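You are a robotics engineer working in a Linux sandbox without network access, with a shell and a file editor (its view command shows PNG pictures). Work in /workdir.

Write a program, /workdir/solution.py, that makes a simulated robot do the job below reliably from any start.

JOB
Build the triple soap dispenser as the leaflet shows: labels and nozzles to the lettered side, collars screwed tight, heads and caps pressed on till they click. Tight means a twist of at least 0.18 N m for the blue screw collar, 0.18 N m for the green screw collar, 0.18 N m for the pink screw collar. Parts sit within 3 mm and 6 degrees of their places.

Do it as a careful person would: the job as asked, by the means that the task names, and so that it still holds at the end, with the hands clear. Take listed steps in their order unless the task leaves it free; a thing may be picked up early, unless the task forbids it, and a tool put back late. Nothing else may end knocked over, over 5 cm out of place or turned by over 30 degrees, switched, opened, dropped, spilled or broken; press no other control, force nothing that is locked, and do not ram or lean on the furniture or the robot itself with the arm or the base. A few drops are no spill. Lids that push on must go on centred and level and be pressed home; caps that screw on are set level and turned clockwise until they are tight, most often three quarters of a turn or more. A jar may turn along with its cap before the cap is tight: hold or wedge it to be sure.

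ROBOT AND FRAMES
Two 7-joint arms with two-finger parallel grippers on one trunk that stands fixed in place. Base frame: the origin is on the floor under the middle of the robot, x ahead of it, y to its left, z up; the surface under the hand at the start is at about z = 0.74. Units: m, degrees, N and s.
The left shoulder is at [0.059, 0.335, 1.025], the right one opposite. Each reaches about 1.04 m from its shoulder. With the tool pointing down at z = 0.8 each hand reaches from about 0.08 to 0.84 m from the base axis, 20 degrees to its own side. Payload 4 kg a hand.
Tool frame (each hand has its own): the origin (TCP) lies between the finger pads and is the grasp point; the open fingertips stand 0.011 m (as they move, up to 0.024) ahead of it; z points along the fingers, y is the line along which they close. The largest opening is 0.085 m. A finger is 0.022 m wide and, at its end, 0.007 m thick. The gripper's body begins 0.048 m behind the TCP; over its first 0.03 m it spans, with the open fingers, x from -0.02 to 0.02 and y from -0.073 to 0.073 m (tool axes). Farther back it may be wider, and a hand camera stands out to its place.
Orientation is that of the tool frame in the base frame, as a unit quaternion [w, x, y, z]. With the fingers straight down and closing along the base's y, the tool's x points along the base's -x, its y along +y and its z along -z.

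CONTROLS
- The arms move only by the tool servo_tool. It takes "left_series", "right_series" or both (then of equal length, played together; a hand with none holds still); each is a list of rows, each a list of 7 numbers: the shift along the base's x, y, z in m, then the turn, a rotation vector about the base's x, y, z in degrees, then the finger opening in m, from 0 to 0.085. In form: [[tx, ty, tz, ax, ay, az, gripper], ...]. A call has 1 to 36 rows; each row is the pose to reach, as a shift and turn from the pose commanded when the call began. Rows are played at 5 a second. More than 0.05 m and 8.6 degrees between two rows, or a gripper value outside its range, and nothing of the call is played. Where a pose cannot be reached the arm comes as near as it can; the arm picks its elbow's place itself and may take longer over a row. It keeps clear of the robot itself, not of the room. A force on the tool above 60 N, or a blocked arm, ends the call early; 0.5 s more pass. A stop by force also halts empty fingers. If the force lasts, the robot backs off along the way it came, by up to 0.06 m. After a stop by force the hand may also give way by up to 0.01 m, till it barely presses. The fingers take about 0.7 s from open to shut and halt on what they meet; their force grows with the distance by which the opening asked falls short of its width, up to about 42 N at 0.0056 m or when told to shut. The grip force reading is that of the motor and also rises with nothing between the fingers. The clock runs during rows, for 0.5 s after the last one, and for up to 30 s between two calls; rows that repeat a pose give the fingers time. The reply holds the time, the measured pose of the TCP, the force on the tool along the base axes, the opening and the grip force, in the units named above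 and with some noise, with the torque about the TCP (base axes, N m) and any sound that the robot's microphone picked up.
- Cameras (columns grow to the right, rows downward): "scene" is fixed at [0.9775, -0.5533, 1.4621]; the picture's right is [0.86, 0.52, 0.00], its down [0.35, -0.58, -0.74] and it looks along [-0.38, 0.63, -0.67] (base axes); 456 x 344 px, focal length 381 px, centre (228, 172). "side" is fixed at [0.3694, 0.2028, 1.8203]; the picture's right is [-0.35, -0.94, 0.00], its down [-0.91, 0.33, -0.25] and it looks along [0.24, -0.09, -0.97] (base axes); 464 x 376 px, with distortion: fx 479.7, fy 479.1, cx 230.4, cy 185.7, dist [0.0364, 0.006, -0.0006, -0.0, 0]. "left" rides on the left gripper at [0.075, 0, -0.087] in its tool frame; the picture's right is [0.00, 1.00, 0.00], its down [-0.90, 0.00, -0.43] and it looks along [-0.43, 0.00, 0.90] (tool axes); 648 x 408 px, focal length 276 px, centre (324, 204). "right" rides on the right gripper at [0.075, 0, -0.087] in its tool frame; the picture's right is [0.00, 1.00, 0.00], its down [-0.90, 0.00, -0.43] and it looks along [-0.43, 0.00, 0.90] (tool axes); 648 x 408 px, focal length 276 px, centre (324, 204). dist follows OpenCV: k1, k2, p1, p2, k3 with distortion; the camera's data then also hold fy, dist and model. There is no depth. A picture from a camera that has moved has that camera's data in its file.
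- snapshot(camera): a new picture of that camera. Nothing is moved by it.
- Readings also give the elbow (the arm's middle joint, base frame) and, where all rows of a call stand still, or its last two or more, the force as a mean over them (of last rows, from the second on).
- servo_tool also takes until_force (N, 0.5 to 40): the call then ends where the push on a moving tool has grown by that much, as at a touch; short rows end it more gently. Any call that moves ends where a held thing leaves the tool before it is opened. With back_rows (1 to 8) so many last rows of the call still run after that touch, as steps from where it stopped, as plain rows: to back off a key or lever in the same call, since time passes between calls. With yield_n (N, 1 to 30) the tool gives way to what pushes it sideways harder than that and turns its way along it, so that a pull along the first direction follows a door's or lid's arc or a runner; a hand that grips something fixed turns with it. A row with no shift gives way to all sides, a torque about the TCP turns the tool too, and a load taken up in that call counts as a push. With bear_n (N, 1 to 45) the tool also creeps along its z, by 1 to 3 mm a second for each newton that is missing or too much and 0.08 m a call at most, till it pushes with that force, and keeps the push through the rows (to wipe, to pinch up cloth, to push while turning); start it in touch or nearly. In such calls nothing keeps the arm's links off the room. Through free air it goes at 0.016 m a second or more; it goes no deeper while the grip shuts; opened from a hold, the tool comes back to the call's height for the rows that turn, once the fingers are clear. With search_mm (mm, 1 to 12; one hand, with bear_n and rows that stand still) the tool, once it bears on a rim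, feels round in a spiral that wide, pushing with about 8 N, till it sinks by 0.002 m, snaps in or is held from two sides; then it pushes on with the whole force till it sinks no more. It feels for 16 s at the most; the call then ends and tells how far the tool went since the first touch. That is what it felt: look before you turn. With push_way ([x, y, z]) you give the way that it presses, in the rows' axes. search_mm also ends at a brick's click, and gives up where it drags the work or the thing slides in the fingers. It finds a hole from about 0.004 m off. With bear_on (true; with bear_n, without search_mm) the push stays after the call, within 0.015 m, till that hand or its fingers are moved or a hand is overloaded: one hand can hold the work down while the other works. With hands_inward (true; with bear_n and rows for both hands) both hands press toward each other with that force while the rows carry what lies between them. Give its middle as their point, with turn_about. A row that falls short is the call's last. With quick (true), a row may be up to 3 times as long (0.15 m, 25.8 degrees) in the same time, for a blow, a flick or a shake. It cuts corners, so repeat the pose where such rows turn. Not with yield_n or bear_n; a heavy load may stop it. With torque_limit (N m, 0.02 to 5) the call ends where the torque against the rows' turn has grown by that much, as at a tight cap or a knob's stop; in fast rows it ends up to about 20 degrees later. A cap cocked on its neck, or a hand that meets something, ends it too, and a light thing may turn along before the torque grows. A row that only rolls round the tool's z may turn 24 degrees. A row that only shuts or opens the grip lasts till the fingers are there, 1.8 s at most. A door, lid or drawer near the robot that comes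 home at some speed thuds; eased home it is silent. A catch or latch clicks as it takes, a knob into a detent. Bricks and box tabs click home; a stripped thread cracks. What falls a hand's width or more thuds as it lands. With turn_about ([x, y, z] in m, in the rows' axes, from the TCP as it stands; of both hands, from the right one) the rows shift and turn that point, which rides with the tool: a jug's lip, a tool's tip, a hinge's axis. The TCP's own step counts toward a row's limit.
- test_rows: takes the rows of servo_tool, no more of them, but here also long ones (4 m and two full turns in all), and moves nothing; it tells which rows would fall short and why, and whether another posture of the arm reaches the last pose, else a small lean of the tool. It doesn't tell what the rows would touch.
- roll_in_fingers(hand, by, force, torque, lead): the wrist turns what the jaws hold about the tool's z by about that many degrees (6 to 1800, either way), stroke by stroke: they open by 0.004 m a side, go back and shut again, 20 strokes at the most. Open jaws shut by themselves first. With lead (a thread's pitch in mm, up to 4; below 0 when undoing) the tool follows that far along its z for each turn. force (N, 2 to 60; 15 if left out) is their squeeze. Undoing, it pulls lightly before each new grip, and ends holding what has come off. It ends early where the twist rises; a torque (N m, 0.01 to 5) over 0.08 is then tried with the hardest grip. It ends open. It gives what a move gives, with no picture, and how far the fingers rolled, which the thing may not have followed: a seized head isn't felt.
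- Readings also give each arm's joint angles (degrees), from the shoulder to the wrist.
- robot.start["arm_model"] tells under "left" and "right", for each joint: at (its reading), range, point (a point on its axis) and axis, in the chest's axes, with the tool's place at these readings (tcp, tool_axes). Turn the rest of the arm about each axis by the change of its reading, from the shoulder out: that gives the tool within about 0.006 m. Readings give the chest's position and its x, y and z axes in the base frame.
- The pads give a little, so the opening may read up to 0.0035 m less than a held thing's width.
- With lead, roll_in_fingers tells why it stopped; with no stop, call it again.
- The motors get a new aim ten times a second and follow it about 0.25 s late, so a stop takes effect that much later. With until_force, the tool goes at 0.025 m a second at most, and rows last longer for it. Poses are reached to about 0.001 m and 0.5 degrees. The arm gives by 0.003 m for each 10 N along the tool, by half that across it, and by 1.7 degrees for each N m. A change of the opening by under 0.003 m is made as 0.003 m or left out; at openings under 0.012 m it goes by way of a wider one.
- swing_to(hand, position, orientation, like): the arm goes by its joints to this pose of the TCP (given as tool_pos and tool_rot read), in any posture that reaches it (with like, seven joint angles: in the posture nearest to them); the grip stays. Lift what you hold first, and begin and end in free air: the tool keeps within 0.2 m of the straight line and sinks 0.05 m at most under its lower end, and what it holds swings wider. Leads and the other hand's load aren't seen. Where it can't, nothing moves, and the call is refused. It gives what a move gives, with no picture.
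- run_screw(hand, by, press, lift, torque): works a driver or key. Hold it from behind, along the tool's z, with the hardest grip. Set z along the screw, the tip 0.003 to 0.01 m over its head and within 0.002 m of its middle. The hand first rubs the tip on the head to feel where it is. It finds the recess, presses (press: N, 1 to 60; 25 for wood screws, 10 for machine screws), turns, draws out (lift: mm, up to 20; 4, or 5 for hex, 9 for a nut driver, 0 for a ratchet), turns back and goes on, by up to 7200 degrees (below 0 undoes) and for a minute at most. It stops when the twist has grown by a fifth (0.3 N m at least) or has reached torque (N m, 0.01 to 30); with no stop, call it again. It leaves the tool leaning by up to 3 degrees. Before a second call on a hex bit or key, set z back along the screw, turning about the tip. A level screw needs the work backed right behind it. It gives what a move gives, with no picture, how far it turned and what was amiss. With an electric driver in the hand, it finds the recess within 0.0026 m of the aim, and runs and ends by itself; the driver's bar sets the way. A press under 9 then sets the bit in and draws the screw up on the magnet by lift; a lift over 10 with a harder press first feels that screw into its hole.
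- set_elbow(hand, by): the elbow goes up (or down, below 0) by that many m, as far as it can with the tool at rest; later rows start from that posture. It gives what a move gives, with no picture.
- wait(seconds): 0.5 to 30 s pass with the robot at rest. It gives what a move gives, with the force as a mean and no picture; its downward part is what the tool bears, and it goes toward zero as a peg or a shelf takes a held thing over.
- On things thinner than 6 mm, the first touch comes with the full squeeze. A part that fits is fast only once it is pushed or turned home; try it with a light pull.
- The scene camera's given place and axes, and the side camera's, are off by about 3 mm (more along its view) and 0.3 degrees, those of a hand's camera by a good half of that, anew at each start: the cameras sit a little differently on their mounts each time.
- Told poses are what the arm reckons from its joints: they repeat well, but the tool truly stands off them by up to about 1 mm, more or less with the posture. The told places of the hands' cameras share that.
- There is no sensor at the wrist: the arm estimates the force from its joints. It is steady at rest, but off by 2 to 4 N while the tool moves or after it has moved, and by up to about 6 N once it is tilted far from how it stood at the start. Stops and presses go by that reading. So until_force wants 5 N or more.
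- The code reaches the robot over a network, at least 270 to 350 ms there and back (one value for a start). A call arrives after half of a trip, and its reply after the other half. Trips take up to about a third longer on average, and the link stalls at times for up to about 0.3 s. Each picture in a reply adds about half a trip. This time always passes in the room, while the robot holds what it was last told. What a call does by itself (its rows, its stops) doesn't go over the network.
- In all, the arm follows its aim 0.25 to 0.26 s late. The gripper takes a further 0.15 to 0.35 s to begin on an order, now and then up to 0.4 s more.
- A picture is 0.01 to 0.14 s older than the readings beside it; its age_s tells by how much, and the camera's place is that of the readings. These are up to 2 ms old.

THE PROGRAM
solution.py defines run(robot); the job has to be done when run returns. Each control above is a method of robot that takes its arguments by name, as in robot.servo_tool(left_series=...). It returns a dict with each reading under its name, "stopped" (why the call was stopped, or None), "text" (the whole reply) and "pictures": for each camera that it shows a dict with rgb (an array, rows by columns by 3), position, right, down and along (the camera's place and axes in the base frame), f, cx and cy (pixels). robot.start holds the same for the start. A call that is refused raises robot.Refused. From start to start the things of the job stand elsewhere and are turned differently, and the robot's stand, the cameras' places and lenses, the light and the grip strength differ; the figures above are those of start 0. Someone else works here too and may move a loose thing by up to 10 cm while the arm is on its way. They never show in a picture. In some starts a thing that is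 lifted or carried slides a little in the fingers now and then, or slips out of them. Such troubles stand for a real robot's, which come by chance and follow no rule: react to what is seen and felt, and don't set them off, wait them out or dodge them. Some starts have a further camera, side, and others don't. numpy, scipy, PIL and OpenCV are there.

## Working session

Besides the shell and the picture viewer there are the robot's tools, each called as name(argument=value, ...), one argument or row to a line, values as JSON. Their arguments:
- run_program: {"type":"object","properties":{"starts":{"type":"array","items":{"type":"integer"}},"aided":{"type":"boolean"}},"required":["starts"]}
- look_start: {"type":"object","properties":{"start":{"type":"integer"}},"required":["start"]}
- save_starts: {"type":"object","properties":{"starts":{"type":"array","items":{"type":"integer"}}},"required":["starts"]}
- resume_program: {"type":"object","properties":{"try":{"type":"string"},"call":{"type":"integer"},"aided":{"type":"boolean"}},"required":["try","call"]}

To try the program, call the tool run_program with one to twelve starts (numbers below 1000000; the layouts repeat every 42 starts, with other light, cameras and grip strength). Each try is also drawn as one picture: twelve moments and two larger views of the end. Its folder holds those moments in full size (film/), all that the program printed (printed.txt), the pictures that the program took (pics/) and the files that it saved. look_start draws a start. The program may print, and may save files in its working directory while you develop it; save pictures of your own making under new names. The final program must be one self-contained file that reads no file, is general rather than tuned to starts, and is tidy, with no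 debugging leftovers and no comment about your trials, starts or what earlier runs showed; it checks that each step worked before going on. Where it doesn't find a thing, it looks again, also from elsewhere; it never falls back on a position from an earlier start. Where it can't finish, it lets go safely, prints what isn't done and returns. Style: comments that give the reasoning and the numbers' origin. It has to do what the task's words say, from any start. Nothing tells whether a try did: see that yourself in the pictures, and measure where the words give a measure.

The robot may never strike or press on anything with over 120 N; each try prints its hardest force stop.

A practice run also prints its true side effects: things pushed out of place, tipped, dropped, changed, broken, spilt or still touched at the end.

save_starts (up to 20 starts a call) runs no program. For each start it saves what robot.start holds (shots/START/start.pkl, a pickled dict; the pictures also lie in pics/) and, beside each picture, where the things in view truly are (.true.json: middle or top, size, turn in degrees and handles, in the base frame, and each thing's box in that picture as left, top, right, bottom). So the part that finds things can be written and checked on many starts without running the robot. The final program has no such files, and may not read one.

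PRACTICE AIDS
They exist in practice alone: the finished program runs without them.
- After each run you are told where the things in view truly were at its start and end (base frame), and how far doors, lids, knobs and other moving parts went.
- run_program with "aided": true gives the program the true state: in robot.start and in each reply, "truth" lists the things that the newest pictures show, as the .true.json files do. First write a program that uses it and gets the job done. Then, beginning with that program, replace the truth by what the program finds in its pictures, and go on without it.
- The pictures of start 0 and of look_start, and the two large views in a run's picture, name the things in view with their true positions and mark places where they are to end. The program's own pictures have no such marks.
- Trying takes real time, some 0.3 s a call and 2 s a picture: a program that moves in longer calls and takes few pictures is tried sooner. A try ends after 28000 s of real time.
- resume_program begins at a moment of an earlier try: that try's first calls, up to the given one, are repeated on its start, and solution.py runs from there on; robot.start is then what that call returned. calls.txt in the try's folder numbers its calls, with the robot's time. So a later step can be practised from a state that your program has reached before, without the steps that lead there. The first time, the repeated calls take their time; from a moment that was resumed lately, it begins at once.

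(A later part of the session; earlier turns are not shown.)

```bash
cd /workdir && cat src/a_head.py src/b_geom.py src/c_shape.py src/d_parts.py
```

```text
"""Builds the triple soap dispenser in the leaflet's order."""
import itertools
import math

import cv2
import numpy as np
from scipy.ndimage import gaussian_filter1d
from scipy.spatial.transform import Rotation
# ------------------------------------------------------------------------------------------------
# Poses are 4x4 matrices, lengths are metres and angles degrees, as in the robot's controls.
# ------------------------------------------------------------------------------------------------

def frame(at=(0, 0, 0), axes=None):
    pose = np.eye(4)
    pose[:3, 3] = at
    if axes is not None:
        pose[:3, :3] = axes
    return pose


def turn(vector):
    return Rotation.from_rotvec(vector, degrees=True).as_matrix()


def turn_between(start, end):
    """The rotation vector, about the base's axes, that leads from one pose to the other."""
    return Rotation.from_matrix(end[:3, :3] @ start[:3, :3].T).as_rotvec(degrees=True)


def upright(x, y, z, yaw=0.0):
    return frame((x, y, z), turn((0, 0, yaw)))


def inverse(pose):
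    return frame(-pose[:3, :3].T @ pose[:3, 3], pose[:3, :3].T)


def carry(pose, points):
    return np.asarray(points) @ pose[:3, :3].T + pose[:3, 3]


def shifted(pose, x=0.0, y=0.0, z=0.0):
    return frame((x, y, z)) @ pose


def yaw_of(pose):
    return math.degrees(math.atan2(pose[1, 0] - pose[0, 1], pose[0, 0] + pose[1, 1]))


def lean_of(pose):
    """How far a part's own z leans from the vertical."""
    return math.degrees(math.acos(np.clip(pose[2, 2], -1, 1)))


def wrap(angle, period=360.0):
    return (angle + period / 2) % period - period / 2


def length(vector):
    return float(np.linalg.norm(vector))


def heading(angle):
    return np.array([math.cos(math.radians(angle)), math.sin(math.radians(angle)), 0.0])
# ------------------------------------------------------------------------------------------------
# Shapes: every part is a few upright prisms. The same model serves for seeing and for clearance.
# ------------------------------------------------------------------------------------------------

class Prism:
    """A rectangle of half sides a, b at (x, y), widened all round by r, from z0 up to z1; with no
    rectangle it is a cylinder. Sizes are given in mm. `edges` names the edges that show well
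    enough to fit on: t(op), b(ottom), s(ides), in capitals if only where they form the outline."""

    def __init__(self, r, z0, z1, a=0.0, b=0.0, x=0.0, y=0.0, edges="TBS", n=28):
        self.r, self.z0, self.z1 = r / 1e3, z0 / 1e3, z1 / 1e3
        self.half, self.mid = np.array([a, b]) / 1e3, np.array([x, y]) / 1e3
        self.edges, self.side_count = edges, max(2, n // 4)
        self.ring, self.out = self.ring_of(n)
        round_corner = [self.r * heading(angle)[:2] for angle in range(15, 360, 30)]
        self.corners = np.array([[*(self.mid + np.sign(p) * self.half + p), z] for p in round_corner for z in (self.z0, self.z1)])

    def ring_of(self, n):
        """About n points round the cross-section, with their outward normals."""
        points, normals = [], []
        if not self.half.any():
            normals = [heading(360 * k / n)[:2] for k in range(n)]
            points = [self.r * normal for normal in normals]
        else:
            for side in range(4):
                normal, along = heading(90 * side)[:2], heading(90 * side + 90)[:2]
                reach, span = self.half[side % 2], self.half[1 - side % 2]
                count = max(1, round(n * span / self.half.sum() / 2))
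                for k in range(count):
                    points.append(normal * (reach + self.r) + along * span * ((2 * k + 1) / count - 1) * 0.94)
                    normals.append(normal)
        return np.array(points) + self.mid, np.array(normals)

    def flat_distance(self, xy):
        """Signed distance from the cross-section."""
        d = np.abs(xy - self.mid) - self.half
        return np.linalg.norm(np.maximum(d, 0), axis=-1) + np.minimum(d.max(axis=-1), 0) - self.r

    def distance(self, points):
        flat = self.flat_distance(points[..., :2])
        up = np.maximum(self.z0 - points[..., 2], points[..., 2] - self.z1)
        return np.hypot(np.maximum(flat, 0), np.maximum(up, 0)) + np.minimum(np.maximum(flat, up), 0)

    def side_lines(self, eye):
        """The two upright lines where the wall turns away from the eye: foot points and normals."""
        to_eye = eye[:2] - self.mid
        lines = []
        for sign in (1, -1):
            corner = np.zeros(2)
            for _ in range(3):
                way = to_eye - corner
                spread = math.acos(min(1.0, self.r / max(length(way), 1e-6)))
                normal = heading(math.degrees(math.atan2(way[1], way[0]) + sign * spread))[:2]
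                corner = np.sign(normal) * self.half
            lines.append((self.mid + corner + self.r * normal, normal))
        return lines


class Shape:
    """Solids less holes. `look` tells how its outline stands out: by 'hue', as 'dark', or 'any' way."""

    def __init__(self, solids, holes=(), look="any"):
        self.solids, self.holes, self.look = solids, holes, look
        self.height = max(s.z1 for s in solids)
        self.radius = max(length(np.abs(s.mid) + s.half) + s.r for s in solids)

    def distance(self, points):
        return np.min([s.distance(points) for s in self.solids], axis=0)

    def surface(self, spacing=0.005):
        """Points all over the tops and walls, to keep the gripper away from."""
        points = []
        for s in self.solids:
            rim = s.ring_of(math.ceil((8 * s.half.sum() + 2 * math.pi * s.r) / spacing) + 4)[0]
            for z in np.linspace(s.z0, s.z1, math.ceil((s.z1 - s.z0) / spacing) + 1):
                points.append(np.column_stack([rim, np.full(len(rim), z)]))
            x, y = (np.arange(-size, size, spacing) + spacing / 2 for size in s.half + s.r)
            top = np.stack(np.meshgrid(x + s.mid[0], y + s.mid[1], s.z1), axis=-1).reshape(-1, 3)
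            points.append(top[s.flat_distance(top[:, :2]) < 0])
        points = np.concatenate(points)
        for h in self.holes:
            points = points[h.distance(points) > 0]
        return points

    def blocks(self, points, eye, beyond=0.0):
        """Whether the shape lies between each point and the eye, or up to `beyond` times as far
        behind the point. All in the shape's frame."""
        way = eye - points
        rise = np.where(np.abs(way[:, 2]) < 1e-9, 1e-9, way[:, 2])
        flat = np.maximum((way[:, :2] ** 2).sum(axis=1), 1e-12)
        skin = 0.0002
        hit = np.zeros(len(points), bool)
        for s in self.solids:
            ends = (np.array([[s.z0 + skin], [s.z1 - skin]]) - points[:, 2]) / rise
            nearest = ((s.mid - points[:, :2]) * way[:, :2]).sum(axis=1) / flat
            reach = (length(s.half) + s.r) / np.sqrt(flat)
            first = np.maximum(np.maximum(ends.min(axis=0), nearest - reach), -beyond)
            last = np.minimum(np.minimum(ends.max(axis=0), nearest + reach), 1.0)
            test = np.flatnonzero((last > first) & ~hit)
            if len(test):
                t = first[test] + np.linspace(0, 1, 11)[:, None] * (last - first)[test]
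                along = points[test] + t[..., None] * way[test]
                inside = s.flat_distance(along[..., :2]) < -skin
                for h in self.holes:
                    if h.z0 < s.z1 and h.z1 > s.z0:
                        inside &= h.distance(along) > skin
                hit[test] = inside.any(axis=0)
        return hit

    def edges(self, eye):
        """Edge points as seen from the eye: place, direction across the edge (out of the solid or
        hole), whether it is a hole's, and whether it is in sight. All in the shape's frame."""
        rows = []
        for s in (*self.solids, *self.holes):
            hole = s in self.holes
            for letter in s.edges:
                if letter in "sS":
                    count = s.side_count
                    heights = s.z0 + (s.z1 - s.z0) * (np.arange(count) + 0.5) / count
                    for foot, normal in s.side_lines(eye):
                        rows.append(np.column_stack([np.tile(foot, (count, 1)), heights, np.tile(
                            [*normal, 0, 0, 0, 1, hole, letter == "S"], (count, 1))]))
                else:
                    z, up = (s.z1, 1.0) if letter in "tT" else (s.z0, -1.0)
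                    one = np.ones(len(s.ring))
                    rows.append(np.column_stack([s.ring, z * one, s.out, (0 if hole else up) * one, -s.out[:, 1],
                                                 s.out[:, 0], 0 * one, hole * one, letter.isupper() * one]))
        rows = np.concatenate(rows)
        points, outward, tangent = rows[:, :3], rows[:, 3:6], rows[:, 6:9]
        hole, outline_only = rows[:, 9] > 0, rows[:, 10] > 0
        across = np.cross(tangent, eye - points)
        across /= np.maximum(np.linalg.norm(across, axis=1, keepdims=True), 1e-9)
        across *= np.where((across * outward).sum(axis=1) < 0, -1.0, 1.0)[:, None]
        outline = ~self.blocks(points + 0.0008 * across, eye, beyond=2.0) & ~hole
        seen = ~self.blocks(points, eye) & (outline | ~outline_only)
        return points, across, hole, outline, seen
# ------------------------------------------------------------------------------------------------
# The parts. Sizes were measured by fitting these shapes to close pictures. A part's frame has its
# origin under its axis; labels and nozzles face its -y, and blue is at the stand's -x.
# ------------------------------------------------------------------------------------------------

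TABLE = 0.74
COLOURS = ("blue", "green", "pink")
POCKETS = (-68, 0, 68)      # mm along the stand, in the order of COLOURS
POSTS = (-114, 114)
SLOTS = (-50, 0, 50)        # mm along the rack that holds the inserts


class Kind:
    """A shape and how to hold it: the `width` between the pads, how `low` on it the fingertips may
    go, and how far behind the tips its axis passes (`bite`), all in mm. It looks the same again
    after `period` degrees (0: round). With `flats`, the pads must lie on those faces, given as
    the tool's yaw and the place along x. It is sought by its cross-section at the `levels` (mm),
    which repeats after `outline_period` degrees, standing `rest` mm above the table."""

    def __init__(self, shape, width=0.0, low=0.0, bite=0.0, period=0, flats=None, levels=(), outline_period=None, rest=0.0):
        self.shape, self.period, self.flats = shape, period, flats
        self.levels, self.outline_period, self.rest = levels, outline_period or period, rest / 1e3
        self.width, self.low, self.bite = width / 1e3, low / 1e3, bite / 1e3
        self.cloud = shape.surface()


STAND = Kind(Shape(
    [Prism(3, 0, 29.7, 127, 37, edges="t", n=60)]
    + [Prism(7, 29.7, 93.5, x=x, edges="Ts", n=12) for x in POSTS]
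    + [Prism(4, 93.5, 113, x=x, edges="s", n=12) for x in POSTS],
    [Prism(0, 8, 29.71, 24.7, 24.7, x=x, edges="tb", n=24) for x in POCKETS]),
    period=360, levels=(2, 29), outline_period=180)
BOTTLE = Kind(Shape(
    [Prism(4.5, 0, 84, 19.2, 19.2), Prism(14, 84, 112.5, edges="TS")],
    [Prism(10.7, 60, 112.51, edges="t")], "hue"),
    width=28, low=88, bite=12, period=360, levels=(3, 83), outline_period=90)
YOKE = Kind(Shape(
    [Prism(6, 0, 8, 121, 18, edges="TB", n=60)],
    [Prism(15.3, -0.01, 8.01, x=x, edges="t", n=20) for x in POCKETS]
    + [Prism(4.8, -0.01, 8.01, x=x, edges="t", n=12) for x in POSTS], "dark"),
    width=48, low=-2, bite=6, period=180, flats=[(yaw, x) for yaw in (0, 180) for x in (0, -68, 68)],
    levels=(7,), rest=14)
CAP = Kind(Shape([Prism(10.4, 0, 15.5), Prism(8.6, 15.5, 19, edges="T")], look="dark"),
           width=20.8, low=4, bite=7, levels=(1, 15))
INSERT = Kind(Shape(
    [Prism(2.8, 0, 55, edges=""), Prism(8.5, 55, 78, edges=""), Prism(13.4, 78, 80, edges="t", n=24),
     Prism(6.8, 80, 103, edges="ts", n=16), Prism(3.3, 103, 120, edges="ts", n=12)]),
    width=13.6, low=83, bite=9)
COLLAR = Kind(Shape([Prism(17.3, 0, 17.5)], [Prism(7.5, -0.01, 17.51, edges="t", n=20)], "hue"),
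              width=34.6, low=5, bite=6, levels=(1, 17))
HEAD = Kind(Shape(
    [Prism(11.9, 0, 16.6), Prism(10.7, 16.6, 20, edges="T"),
     Prism(0.5, 13, 17.5, 3.4, 13.5, y=-22, edges="TB", n=24)], look="hue"),
    width=23.8, low=4, bite=7, period=360, levels=(15,))
RACK = Kind(Shape(
    [Prism(0.5, 82, 90, 84.5, 24.5, edges="tb", n=40), Prism(0.5, 0, 7, 84.5, 34.5, edges="TB", n=40)]
    + [Prism(0.5, 7, 82, 4, 24.5, x=x, edges="") for x in (-80, 80)]), period=180, levels=(5, 89))
TRESTLE = Kind(Shape([Prism(0.5, 0, 14, 5, 36, x=x, edges="") for x in (-34, 34)]), period=180)


class Part:
    def __init__(self, name, kind, pose=None, colour=None):
        self.name, self.kind, self.pose, self.colour = name, kind, pose, colour

    @property
    def cloud(self):
        return carry(self.pose, self.kind.cloud)


def fingertips(opening):
    """How far ahead of the TCP the tips stand: the fingers swing forward as they close."""
    return float(np.interp(opening, (0.02, 0.045, 0.06, 0.072, 0.085), (0.024, 0.022, 0.019, 0.016, 0.011)))


def gripper_boxes(opening):
    """One half (y > 0) of the gripper as boxes, by low and high corner in the tool frame. Sizes are
    from its description and from pictures that one hand took of the other."""
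    w, tip = opening * 500, fingertips(opening) * 1e3
    return np.array([
        [(-11, w, tip - 6), (11, w + 7, tip)],                          # fingertip
        [(-11, w, tip - 44), (11, w + 14, tip - 6)],                    # pad
        [(-18, w, -100), (18, w + 32, tip - 43)],                       # linkage
        [(-18, w, -100), (18, (w + 32 + 70) / 2, -35)],
        [(-20, 0, -100), (20, max(70, w + 32), -48)],                   # palm
        [(-56, 0, -125), (100, 45, -78)],                               # camera and its bracket
        [(-56, 0, -380), (80, 55, -125)]]) / 1e3                        # wrist
```

```bash
cd /workdir && cat src/e_vision.py src/f_find.py
```

```text
# ------------------------------------------------------------------------------------------------
# Seeing: pictures, and fitting shapes to their edges
# ------------------------------------------------------------------------------------------------

# Weights on r, g, b that answer to one colour and not to grey, so shadows leave no edge in them.
HUE = {"blue": (-1.0, 0.0, 1.0), "green": (-0.5, 1.0, -0.5), "pink": (1.0, -1.0, 0.0),
       "wood": (1.0, 0.0, -1.0), "white": (-0.7, 0.0, 1.3)}


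def ramp(value, low, high):
    return np.clip((value - low) / (high - low), 0, 1)


class View:
    """A picture, scaled so that the table reads (1, 1, 1) whatever the light and the camera."""

    def __init__(self, picture, arm=None):
        u, _, vt = np.linalg.svd(np.array([picture["right"], picture["down"], picture["along"]]).T)
        self.told = frame(picture["position"], u @ vt)
        self.lens = np.array([[picture["f"], 0, picture["cx"] - 0.5], [0, picture["f"], picture["cy"] - 0.5], [0, 0, 1]])
        self.arm, self.boxes, self.maps = arm, np.zeros((0, 2, 3)), {}
        if arm:
            self.tool = arm.pose
            half = gripper_boxes(arm.width)[:5]
            self.boxes = np.concatenate([half, np.sort(half * (1, -1, 1), axis=1)])
        rgb = np.asarray(picture["rgb"], np.float32)
        self.size = rgb.shape[1::-1]
        pixels = rgb[:int(0.6 * len(rgb)):4, ::4].reshape(-1, 3)
        grey = pixels[(np.ptp(pixels, axis=1) < 0.2 * pixels.max(axis=1)) & (pixels.min(axis=1) > 85)]
        self.rgb = rgb / np.float32(np.median(grey, axis=0) if len(grey) > 200 else 150.0)

    @property
    def pose(self):
        return self.told @ self.arm.mount if self.arm else self.told

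    def project(self, points):
        """Pixels and depths."""
        local = carry(inverse(self.pose), points)
        return (local @ self.lens[:2].T) / np.maximum(local[..., 2:], 0.004), local[..., 2]

    def sample(self, image, pixels):
        pixels = np.float32(pixels)
        return cv2.remap(image, pixels[..., 0], pixels[..., 1], cv2.INTER_LINEAR, borderMode=cv2.BORDER_REPLICATE)

    def likeness(self, colour):
        """For each pixel, from 0 to 1, how much it looks like this colour."""
        if colour not in self.maps:
            r, g, b = cv2.split(cv2.GaussianBlur(self.rgb, (0, 0), 0.7))
            total = r + g + b + 0.25            # the constant keeps the grain of black things colourless
            self.maps[colour] = np.float32({
                "blue": lambda: ramp((b - r) / total, 0.07, 0.13) * ramp(b, 0.15, 0.3),
                "green": lambda: ramp((g - np.maximum(r, b)) / total, 0.035, 0.075),
                "pink": lambda: ramp((r - g) / total, 0.07, 0.13) * ramp((b - g) / total, -0.02, 0.0),
                "wood": lambda: ramp((r - b) / total, 0.06, 0.12) * ramp((g - b) / total, 0.02, 0.05) * (r > g),
                "dark": lambda: ramp(-np.maximum(np.maximum(r, g), b), -1.0, -0.55),
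                "black": lambda: ramp(-np.maximum(np.maximum(r, g), b), -0.75, -0.42),
            }[colour]())
        return self.maps[colour]

    def open_pixels(self, parts):
        """1 where neither the gripper nor one of these parts is in the picture."""
        mask = np.ones(self.size[::-1], np.uint8)
        solids = [carry(self.tool, list(itertools.product(*box.T))) for box in self.boxes]
        solids += [carry(part.pose, s.corners) for part in parts for s in part.kind.shape.solids]
        for corners in solids:
            pixels, depth = self.project(corners)
            if depth.min() > 0.005:
                cv2.fillConvexPoly(mask, cv2.convexHull(np.int32(np.round(pixels))), 0)
        return np.float32(cv2.erode(mask, np.ones((3, 3), np.uint8), borderValue=0))

    def shows(self, points, parts, margin=4):
        """Which points are in the picture and hidden neither by the gripper nor by these parts."""
        pixels, depth = self.project(points)
        shown = (depth > 0.02) & ((pixels > margin) & (pixels < np.subtract(self.size, margin + 1))).all(axis=1)
        eye = self.pose[:3, 3]
        if self.arm and shown.any():
            start = carry(inverse(self.tool), eye)
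            way = carry(inverse(self.tool), points) - start
            cuts = (self.boxes[:, :, None] - start) / np.where(np.abs(way) < 1e-9, 1e-9, way)
            enter, leave = cuts.min(axis=1).max(axis=2), cuts.max(axis=1).min(axis=2)
            shown &= ~((enter < leave) & (enter < 1) & (leave > 0)).any(axis=0)
        way = points - eye
        way /= np.linalg.norm(way, axis=1, keepdims=True)
        for part in parts:
            shape = part.kind.shape
            middle = carry(part.pose, (0, 0, shape.height / 2)) - eye
            test = shown & (middle @ middle - (way @ middle) ** 2 < shape.radius ** 2 + shape.height ** 2 / 4)
            if test.any():
                back = inverse(part.pose)
                shown[test] = ~shape.blocks(carry(back, points[test]), carry(back, eye))
        return shown


class Edges:
    """A part's edges in one view: their points, how each one's pixel moves across the edge with the
    point (`pull`), how far off the picture's edge lies (`off`, in pixels) and how clear it is."""

    def __init__(self, part, view, reach, others):
        shape, eye = part.kind.shape, view.pose[:3, 3]
        points, across, hole, outline, seen = shape.edges(carry(inverse(part.pose), eye))
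        points, across = carry(part.pose, points), across @ part.pose[:3, :3].T
        others = [other for other in others if other is not part]
        for side in (0.0015, -0.0015):          # an edge next to a cover would be taken for the cover's
            if seen.any():
                seen[seen] = view.shows(points[seen] + side * across[seen], others)
        self.view, self.points = view, points[seen]
        self.pull, self.off, self.weight = np.zeros((0, 3)), np.zeros(0), np.zeros(0)
        if not seen.any():
            return
        pixels, depth = view.project(self.points)
        normal = across[seen] @ view.pose[:3, :2]
        scale = np.linalg.norm(normal, axis=1, keepdims=True)
        normal /= scale
        self.pull = across[seen] * view.lens[0, 0] / (depth[:, None] * scale)

        steps = np.arange(-reach - 3, reach + 3.01, 0.5)
        line = pixels[:, None] + steps[:, None] * normal[:, None]
        profile = sum(view.sample(view.rgb, line + k * (normal[:, ::-1] * (1, -1))[:, None]) for k in (-1, 0, 1)) / 3
        slope = gaussian_filter1d(profile, 1.6, axis=1, order=1) * 2
        answer = np.sqrt((slope ** 2).mean(axis=2))
        if shape.look == "hue":
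            answer[outline[seen]] = -(slope @ HUE[part.colour])[outline[seen]]
            answer[hole[seen]] = slope.mean(axis=2)[hole[seen]]
        elif shape.look == "dark":
            answer[outline[seen]] = slope.mean(axis=2)[outline[seen]]
        peak = (answer >= np.roll(answer, 1, axis=1)) & (answer >= np.roll(answer, -1, axis=1)) & (np.abs(steps) <= reach)
        best = np.where(peak, answer * np.exp(-0.8 * (steps / reach) ** 2), -1).argmax(axis=1).clip(1, len(steps) - 2)
        rows = np.arange(len(best))
        before, top, after = (answer[rows, best + k] for k in (-1, 0, 1))
        self.off = steps[best] + 0.25 * np.clip((before - after) / np.minimum(before - 2 * top + after, -1e-9), -2, 2)
        self.weight = ramp(top, 0.012, 0.05) * peak[rows, best]        # grain alone gives slopes of about 0.01

    def slopes(self, about):
        """How `off` shrinks with a shift (m) and a turn (degrees) about this point."""
        return np.hstack([self.pull, np.radians(np.cross(self.points - about, self.pull))])


EDGE_NOISE = 0.6    # pixels; about twice the scatter, since neighbouring points err alike


def solve(slopes, off, weight, moved, freedom, reach):
    """The step that best explains the edges, ignoring strays, given that the unknowns have already
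    `moved` from where they were believed to within `freedom`; and the doubt left in each."""
    prior = 1 / np.maximum(freedom, 1e-7) ** 2
    step = np.zeros(len(prior))
    for spread in np.geomspace(reach, max(0.5, reach / 5), 6):
        weights = weight / (1 + ((off - slopes @ step) / spread) ** 2) ** 2 / EDGE_NOISE ** 2
        normal = slopes.T @ (slopes * weights[:, None]) + np.diag(prior)
        step = np.linalg.solve(normal, slopes.T @ (weights * off) - prior * moved)
    return step, np.sqrt(np.diag(np.linalg.inv(normal)))


def nudge(step, about):
    return frame(about + step[:3], turn(step[3:])) @ frame(-about)


class Fit:
    """Moves the parts as one body onto their edges in the views. `freedom` gives the doubt in x, y, z
    and in the turns about them, along the axes of `pivot` and about its origin."""

    def __init__(self, parts, views, others, freedom, reaches=(5, 3, 2), pivot=None):
        pivot = frame(parts[0].pose[:3, 3]) if pivot is None else pivot
        axes = np.kron(np.eye(2), pivot[:3, :3])
        self.moved, self.doubt = np.zeros(6), np.array(freedom, float)
        for reach in reaches:
            edges = [Edges(part, view, reach, others) for part in parts for view in views]
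            off, weight = np.concatenate([e.off for e in edges]), np.concatenate([e.weight for e in edges])
            slopes = np.concatenate([e.slopes(pivot[:3, 3]) for e in edges]) @ axes
            step, self.doubt = solve(slopes, off, weight, self.moved, np.array(freedom, float), reach)
            for part in parts:
                part.pose = nudge(axes @ step, pivot[:3, 3]) @ part.pose
            pivot = shifted(pivot, *(axes @ step)[:3])
            self.moved += step
        self.count = len(off)
        self.support = float((np.sqrt(weight) * (np.abs(off - slopes @ step) < 1.0)).sum() / max(self.count, 1))


def on_table(xy, yaw, z=0.0):
    return (xy, xy, z, 0, 0, yaw)


def calibrate(arm, views, parts):
    """Finds how the camera sits on its mount: the same parts must show in the same places in views
    taken with the tool turned different ways. The parts' places are solved along with it."""
    freedom = np.array([0.002] * 3 + [0.25] * 3 + [0.005, 0.005, 2.0] * len(parts))
    moved = np.zeros(len(freedom))
    for reach in (6, 4, 2.5, 2, 2):
        slopes, off, weight = [], [], []
        for (k, part), view in itertools.product(enumerate(parts), views):
            edges = Edges(part, view, reach, parts)
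            block = np.zeros((len(edges.off), len(freedom)))
            block[:, :6] = -edges.slopes(view.pose[:3, 3]) @ np.kron(np.eye(2), view.pose[:3, :3])
            block[:, 6 + 3 * k:9 + 3 * k] = edges.slopes(part.pose[:3, 3])[:, [0, 1, 5]]
            slopes.append(block)
            off.append(edges.off)
            weight.append(edges.weight)
        step, _ = solve(np.concatenate(slopes), np.concatenate(off), np.concatenate(weight), moved, freedom, reach)
        moved += step
        arm.mount = arm.mount @ nudge(step[:6], np.zeros(3))
        for part, (x, y, yaw) in zip(parts, step[6:].reshape(-1, 3)):
            part.pose = nudge(np.array([x, y, 0, 0, 0, yaw]), part.pose[:3, 3]) @ part.pose
# ------------------------------------------------------------------------------------------------
# Finding things on the table
# ------------------------------------------------------------------------------------------------

CELL = 0.0025
WORKSPACE = (0.16, -0.70, 0.98, 0.68)       # x and y from, x and y to: all that the arms can reach


class Ground:
    """A piece of the table as a grid, with rows along x, onto which pictures are mapped."""

    def __init__(self, area=WORKSPACE, cell=CELL):
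        self.corner, self.cell = np.array(area[:2]), cell
        self.shape = tuple(int((high - low) / cell) for low, high in zip(area[:2], area[2:]))
        self.xy = self.corner + cell * np.stack(np.mgrid[:self.shape[0], :self.shape[1]], axis=-1)

    def map(self, view, image, z):
        """The image as it would lie on the level plane at this height; 0 where it has nothing."""
        plane = np.array([[0, self.cell, self.corner[0]], [self.cell, 0, self.corner[1]], [0, 0, z], [0, 0, 1]])
        to_picture = view.lens @ (inverse(view.pose) @ plane)[:3]
        mapped = cv2.warpPerspective(image, to_picture, self.shape[::-1], flags=cv2.INTER_LINEAR | cv2.WARP_INVERSE_MAP)
        mapped[(self.xy - view.pose[:2, 3]) @ view.pose[:2, 2] + (z - view.pose[2, 3]) * view.pose[2, 2] < 0.02] = 0
        return mapped

    def footprints(self, views, image_of, levels, known):
        """Where something stands that shows in image_of(view) at all these heights, as a mean over the
        views, and the views' weight. The known parts hide what is behind them, and near views count most."""
        total, weight = np.zeros((2, *self.shape), np.float32)
        for view in views:
            free = view.open_pixels(known)
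            seen = np.min([self.map(view, free, z) for z in levels], axis=0) > 0.9
            seen = seen * (0.1 / (((self.xy - view.pose[:2, 3]) ** 2).sum(axis=2) + 0.1)) ** 2
            total += seen * np.min([self.map(view, image_of(view), z) for z in levels], axis=0)
            weight += seen
        return total / np.maximum(weight, 1e-6), weight


def candidates(part, views, known, area=WORKSPACE, count=3):
    """Poses at which the part's footprint is filled with its colour and has none around it, with
    that contrast from 0 to 1, the best first."""
    kind, ground = part.kind, Ground(area)
    levels = [TABLE + kind.rest + z / 1e3 for z in kind.levels]
    filled, weight = ground.footprints(views, lambda view: view.likeness(part.colour), levels, known)
    seen = np.float32(weight > 0.02)
    size = math.ceil((kind.shape.radius + 0.008) / CELL)
    grid = np.stack([*np.mgrid[-size:size + 1, -size:size + 1] * CELL, np.zeros((2 * size + 1,) * 2)], axis=-1)
    solids = [s for s in kind.shape.solids if s.z0 < kind.levels[-1] / 1e3 <= s.z1]
    spacing = math.degrees(0.005 / kind.shape.radius)
    best, best_yaw = np.zeros((2, *ground.shape))
    for yaw in np.arange(0, kind.outline_period, spacing) if kind.outline_period else [0.0]:
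        distance = np.min([s.flat_distance((grid @ turn((0, 0, yaw)))[..., :2]) for s in solids], axis=0)
        means = []
        for zone, unseen in ((distance < -0.001, 0.0), ((distance > 0.002) & (distance < 0.008), 0.5)):
            zone = np.float32(zone / zone.sum())
            share, found = (cv2.filter2D(image, -1, zone, borderType=cv2.BORDER_CONSTANT) for image in (seen, filled * seen))
            means.append((found + unseen * np.maximum(0.7 - share, 0)) / np.maximum(share, 0.7))
        better = means[0] - means[1] > best
        best[better], best_yaw[better] = (means[0] - means[1])[better], yaw
    found = []
    for _ in range(count):
        peak = np.unravel_index(best.argmax(), best.shape)
        found.append((float(best[peak]), upright(*ground.xy[peak], TABLE + kind.rest, best_yaw[peak])))
        best[np.linalg.norm(ground.xy - ground.xy[peak], axis=2) < max(0.02, kind.shape.radius / 2)] = 0
    return found


def locate(part, views, known, area=WORKSPACE):
    """Looks for the part standing on the table and sets its pose; tells whether it was found."""
    best = (0.0, None)
    for contrast, pose in candidates(part, views, known, area):
        if contrast > max(0.25, best[0]):
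            trial = Part(part.name, part.kind, pose, part.colour)
            fit = Fit([trial], views, known, on_table(0.005, 8 if part.kind.period else 0))
            log(part.name, round(contrast, 2), round(fit.support, 2), fit.count, np.round(trial.pose[:2, 3], 3))
            best = max(best, (contrast * fit.support, trial.pose), key=lambda entry: entry[0])
    if best[0] > 0.2:
        part.pose = best[1]
    return best[0] > 0.2


def share_of(colour, points, normal, views, others):
    """How much of a patch of wall has this colour, and how well the patch has been seen: as the
    number of pixels that a centimetre takes up across it, summed over the views."""
    total = weight = 0.0
    for view in views:
        way = view.pose[:3, 3] - points.mean(axis=0)
        pixels = 0.01 * view.lens[0, 0] * (way @ normal) / length(way) ** 2
        shown = view.shows(points, others)
        if pixels > 1.3 and shown.mean() > 0.5:
            total += pixels * view.sample(view.likeness(colour), view.project(points[shown])[0][None]).mean()
            weight += pixels
    return total / max(weight, 1e-6), weight


def read_front(part, views, others):
    """Turns the pose of a bottle or the stand so that its -y is the labelled side; tells whether
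    that side could be made out."""
    others = [other for other in others if other is not part]
    sides = [part.pose @ upright(0, 0, 0, yaw) for yaw in range(0, 360, part.kind.outline_period)]
    marks = []
    for pose in sides:
        if part.kind is STAND:      # three coloured labels, 56 by 16 mm
            shares = [share_of(colour, carry(pose, np.array([(x + dx, -40.5, z) for dx in range(-20, 21, 5) for z in (12, 15, 18)]) / 1e3),
                               -pose[:3, 1], views, others) for colour, x in zip(COLOURS, POCKETS)]
            weight = sum(w for _, w in shares)
            marks.append((min(1.0, 1.6 * sum(s * w for s, w in shares) / max(weight, 1e-6)), weight / 2))
        else:                       # one white label
            share, weight = share_of(part.colour, carry(pose, np.array([(x, -24.2, z) for x in (-10, -5, 0, 5, 10) for z in range(32, 61, 7)]) / 1e3),
                                     -pose[:3, 1], views, others)
            marks.append((1 - share, weight))
    log(part.name, [(round(float(m), 2), round(float(w), 1)) for m, w in marks])
    evidence = [(mark - 0.4) * min(weight, 5.0) for mark, weight in marks]      # an unseen side has none either way
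    part.pose = sides[int(np.argmax(evidence))]
    first, second = sorted(evidence)[:-3:-1]
    return first - second > 1.0
```

```bash
cd /workdir && cat src/g_arm.py src/h_plan.py
```

```text
# ------------------------------------------------------------------------------------------------
# The arms
# ------------------------------------------------------------------------------------------------

OPEN = 0.085
WRIST_BEHIND = 0.3095   # wrist centre behind the TCP, from arm_model
REACH = (0.29, 0.715)   # shoulder to wrist with the elbow bent by 135 and by 26 degrees (limits: 145, 2)
ROLL = (10.0, 310.0)    # see Arm.roll; the last joint's +-175 degrees less room for the elbow's swing
PARK = {"left": (0.45, 0.48, 1.02), "right": (0.40, -0.60, 1.02)}
CLEARING = {"left": (0.38, 0.13, 1.0), "right": (0.38, -0.54, 1.0)}
POINT_DOWN = np.diag([-1.0, 1.0, -1.0])


class Blocked(Exception):
    """A move did not get where it was sent."""


def tool_pose(at, yaw, tilt=0.0):
    """Fingers down, closing along a level line. The camera looks toward `yaw`, and `tilt` swings
    the fingertips that way too."""
    return frame(at, turn((0, 0, yaw)) @ turn((0, -tilt, 0)) @ POINT_DOWN)


def tool_yaw(pose):
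    return math.degrees(math.atan2(-pose[0, 1], pose[1, 1]))


class Arm:
    def __init__(self, robot, side, readings):
        self.robot, self.side, self.readings = robot, side, readings
        self.sign = 1.0 if side == "left" else -1.0
        self.shoulder = np.add(robot.start["arm_model"][side]["point"][1], robot.start["chest position"])
        self.opening = OPEN             # the commanded opening
        self.mount = np.eye(4)          # where its camera truly is, in the frame of where it is told to be
        self.load = None                # the part in the fingers
        self.grip = None                # its pose in the tool frame

    @property
    def pose(self):
        w, x, y, z = self.readings[self.side + "_tool_rot"]
        return frame(self.readings[self.side + "_tool_pos"], Rotation.from_quat([x, y, z, w]).as_matrix())

    @property
    def width(self):
        return self.readings[self.side + "_grip_width"]

    @property
    def force(self):
        return np.array(self.readings[self.side + "_wrist_force"])

    def wrist(self, pose):
        return pose[:3, 3] - WRIST_BEHIND * pose[:3, 2]

    def bearing(self, point):
        return math.degrees(math.atan2(point[1] - self.shoulder[1], point[0] - self.shoulder[0]))

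    def roll(self, pose, near=160.0):
        """How far the tool is turned away from looking straight out from the shoulder, which is
        where the last joint has its dead sector: each arm can only turn one way round from there."""
        return near + wrap(self.sign * (tool_yaw(pose) - self.bearing(self.wrist(pose))) - near)

    def stretch(self, pose):
        return length(self.wrist(pose) - self.shoulder)

    def reaches(self, pose):
        return REACH[0] <= self.stretch(pose) <= REACH[1] and ROLL[0] <= self.roll(pose) <= ROLL[1]

    def within_reach(self, pose):
        """The pose, moved level toward or away from the shoulder as far as the elbow needs."""
        arm = self.wrist(pose) - self.shoulder
        wanted = np.clip(length(arm), *REACH)
        flat = math.sqrt(max(wanted ** 2 - arm[2] ** 2, 0.01))
        return shifted(pose, *(arm[:2] * (flat / length(arm[:2]) - 1)))

    def path(self, goals, step=0.04):
        """Poses along straight lines from the present pose, turning the way round that the last
        joint allows. That joint reads about 160 less the roll."""
        poses, start = [], self.pose
        roll = self.roll(start, 160 - self.readings[self.side + "_joint angles"][6])
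        for goal in goals:
            spin = wrap(tool_yaw(goal) - tool_yaw(start))
            swing = wrap(self.bearing(self.wrist(goal)) - self.bearing(self.wrist(start)))
            if abs(spin - swing) > 15:
                spin += 360 * round((self.sign * (self.roll(goal) - roll) + swing - spin) / 360)
            rest = turn_between(start, upright(0, 0, 0, -spin) @ goal)
            shift = goal[:3, 3] - start[:3, 3]
            count = max(1, math.ceil(length(shift) / step), math.ceil((abs(spin) + length(rest)) / 8))
            for t in np.arange(1, count) / count:
                pose = frame(start[:3, 3] + t * shift, turn((0, 0, t * spin)) @ turn(t * rest) @ start[:3, :3])
                poses.append(self.within_reach(pose) if abs(spin) > 15 else pose)
            poses.append(goal)
            start, roll = goal, roll + self.sign * (spin - swing)
        return [pose for last, goal in zip([self.pose] + poses, poses) for pose in self._split(last, goal)]

    @staticmethod
    def _split(start, goal):
        """Keeps a row under its limit of 0.05 m."""
        count = math.ceil(length(goal[:3, 3] - start[:3, 3]) / 0.048)
        return [frame(start[:3, 3] + t * (goal[:3, 3] - start[:3, 3]), turn(t * turn_between(start, goal)) @ start[:3, :3])
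                for t in np.arange(1, count) / count] + [goal]

    def rows(self, poses, start):
        return [[*map(float, pose[:3, 3] - start[:3, 3]), *map(float, turn_between(start, pose)),
                 float(self.opening)] for pose in poses]

    def call(self, control, **arguments):
        reply = getattr(self.robot, control)(**arguments)
        self.readings.update(reply)
        return reply

    def play(self, poses, **options):
        """Runs the poses as rows and gives the last reply. Rows count from the commanded pose, which
        is not told; counting from the measured one makes each move correct the one before."""
        start = self.pose
        for first in range(0, len(poses), 20):      # 20 rows of 8 degrees stay short of half a turn
            part = poses[first:first + 20]
            reply = self.call("servo_tool", **{self.side + "_series": self.rows(part, start)}, **options)
            if reply["stopped"]:
                break
            start = part[-1]
        return reply

    def miss(self, goal):
        """How far the tool is from the goal, with a degree counted as 2 mm."""
        return max(length(self.pose[:3, 3] - goal[:3, 3]), 0.002 * length(turn_between(self.pose, goal)))

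    def move(self, *goals, step=0.04, within=0.004):
        """Through free air, by way of each goal, to `within` of the last."""
        for _ in range(3):
            poses = self.path(goals, step)
            stopped = self.play(poses + poses[-1:])["stopped"]
            if stopped:
                raise Blocked(stopped)
            goals = goals[-1:]
            if self.miss(goals[0]) <= within:
                return
        if self.miss(goals[0]) > 0.006:
            raise Blocked("the arm fell short")

    def set_fingers(self, opening):
        self.opening = float(np.clip(opening, 0, OPEN))
        self.play([self.pose])

    def facing(self, at, roll, tilt=0.0):
        """The tool at this point, turned by `roll` from looking straight out."""
        return tool_pose(at, self.bearing(at) + self.sign * roll, tilt)

    def park(self):
        """Out on its own side, yet far enough from the shoulder that the upper arm leans forward."""
        goal = self.facing(PARK[self.side], np.clip(self.roll(self.pose), 90, 230))
        if length(self.pose[:3, 3] - goal[:3, 3]) > 0.02:
            self.move(shifted(self.pose, z=max(0.0, 0.95 - self.pose[2, 3])), goal)

    def untwist(self):
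        """Turning the tool swings the elbow round, and once the upper arm leans back the arm cannot
        find its way out again. So it is then swung into a plain posture, away from wall and shelf."""
        joints = self.readings[self.side + "_joint angles"]
        if joints[1] > 3 and abs(joints[2]) < 75:
            return
        goal = self.facing(CLEARING[self.side], np.clip(self.roll(self.pose), 110, 230))
        self.play(self.path([frame(goal[:3, 3], self.pose[:3, :3])]))
        x, y, z, w = map(float, Rotation.from_matrix(goal[:3, :3]).as_quat())
        try:
            self.call("swing_to", hand=self.side, position=list(CLEARING[self.side]), orientation=[w, x, y, z],
                      like=[-self.sign * self.bearing(goal[:3, 3]), 12, 0, 100, 0, 70, 175 - self.roll(goal)])
        except self.robot.Refused:
            pass
# ------------------------------------------------------------------------------------------------
# Choosing grips
# ------------------------------------------------------------------------------------------------

def clearance(tool, opening, cloud):
    """The gripper's least distance from the points, and its body's from the table, up to 2 cm."""
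    boxes = gripper_boxes(opening)
    points = carry(inverse(tool), cloud)
    points[:, 1] = np.abs(points[:, 1])
    x, y, z = points.T
    points = points[(y < 0.1) & (z < 0.045) & (np.abs(x) < np.where(z < -0.055, 0.12, 0.04))]   # the rest is 2 cm off
    gaps = np.maximum(np.maximum(boxes[:, :1] - points, points - boxes[:, 1:]), 0)
    lowest = tool[2, 3] + (boxes[2:] * tool[2, :3]).min(axis=1).sum(axis=1).min()
    return min(math.sqrt((gaps ** 2).sum(axis=2).min(initial=0.02 ** 2)), lowest - TABLE)


def tool_on(kind, yaw, tilt, along=0.0):
    """The tool's pose in the frame of a part that it holds."""
    height = kind.low + kind.bite * math.cos(math.radians(tilt)) + 0.011 * abs(math.sin(math.radians(tilt)))
    return tool_pose((along / 1e3, 0, height), yaw, tilt) @ frame((0, 0, kind.bite - fingertips(kind.width)))


def nearby(cloud, point):
    """The points that a gripper at this point could come near: within a cone that opens upward."""
    rise = cloud[:, 2] - point[2]
    return cloud[(rise > -0.022) & (np.hypot(*(cloud[:, :2] - point[:2]).T) < 0.15 + rise)]


class Plan:
    """One way to carry a part: the arm, its hold (the tool in the part's frame), the part's pose at
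    the far end, and how wide the fingers may open on the way in."""

    def __init__(self, cost, arm, hold, goal, opening):
        self.cost, self.arm, self.hold, self.goal, self.opening = cost, arm, hold, goal, opening


def pose_cost(arm, tool, lift, opening, cloud, least):
    """What speaks against holding the tool there and `lift` above; infinite if it cannot be done."""
    top = shifted(tool, z=lift)
    if not (arm.reaches(tool) and arm.reaches(top)):
        return math.inf
    room = clearance(tool, opening, cloud)
    if room < least:
        return math.inf
    inward = -tool[:3, 2] @ heading(arm.bearing(tool[:3, 3]))       # the wrist bends up to 117 degrees only
    return (4 * max(0.0, 1 - room / 0.02) ** 2 + max(0.0, arm.stretch(top) - 0.69) / 0.015
            + max(0.0, 0.36 - arm.stretch(tool)) / 0.04 + 6 * max(0.0, inward))


def plans(arms, part, goal, others, carry_z, tilts=(0, 15, -15, 30, -30, 45, -45)):
    """All ways to take the part from where it is to the goal in one grip, the best first. `others`
    is the cloud of all else; the part's foot travels at carry_z."""
    kind, found = part.kind, []
    holds = kind.flats or [(yaw, 0) for yaw in range(0, 360, 15)]
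    turns = range(0, 360, kind.period or 15)
    here, there = (nearby(others, carry(pose, (0, 0, kind.low))) for pose in (part.pose, goal))
    for tilt, arm in itertools.product(tilts, arms):
        if len(found) > 20 and (tilt / 20) ** 2 > min(plan.cost for plan in found) - 1:
            break
        setting = {}
        for yaw, along in holds:
            hold = tool_on(kind, yaw, tilt, along)
            if not arm.reaches(part.pose @ hold) or clearance(part.pose @ hold, kind.width + 0.008, part.cloud) < 0.0015:
                continue
            taking, opening = min((pose_cost(arm, part.pose @ hold, carry_z - part.pose[2, 3], kind.width + spare, here, 0.003)
                                   + extra, kind.width + spare) for spare, extra in ((0.024, 0.0), (0.012, 1.0)))
            if taking == math.inf:
                continue
            for spin in turns:
                end, key = goal @ upright(0, 0, 0, spin), ((yaw + spin) % 360, along * math.cos(math.radians(spin)))
                if key not in setting:
                    setting[key] = pose_cost(arm, end @ hold, carry_z - end[2, 3], kind.width + 0.008, there, 0.0015)
                cost = (taking + setting[key] + (tilt / 20) ** 2 + abs(along) / 40
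                        + abs(arm.roll(part.pose @ hold) - arm.roll(end @ hold)) / 300)
                if cost < math.inf:
                    found.append(Plan(cost, arm, hold, end, opening))
    return sorted(found, key=lambda plan: plan.cost)
```

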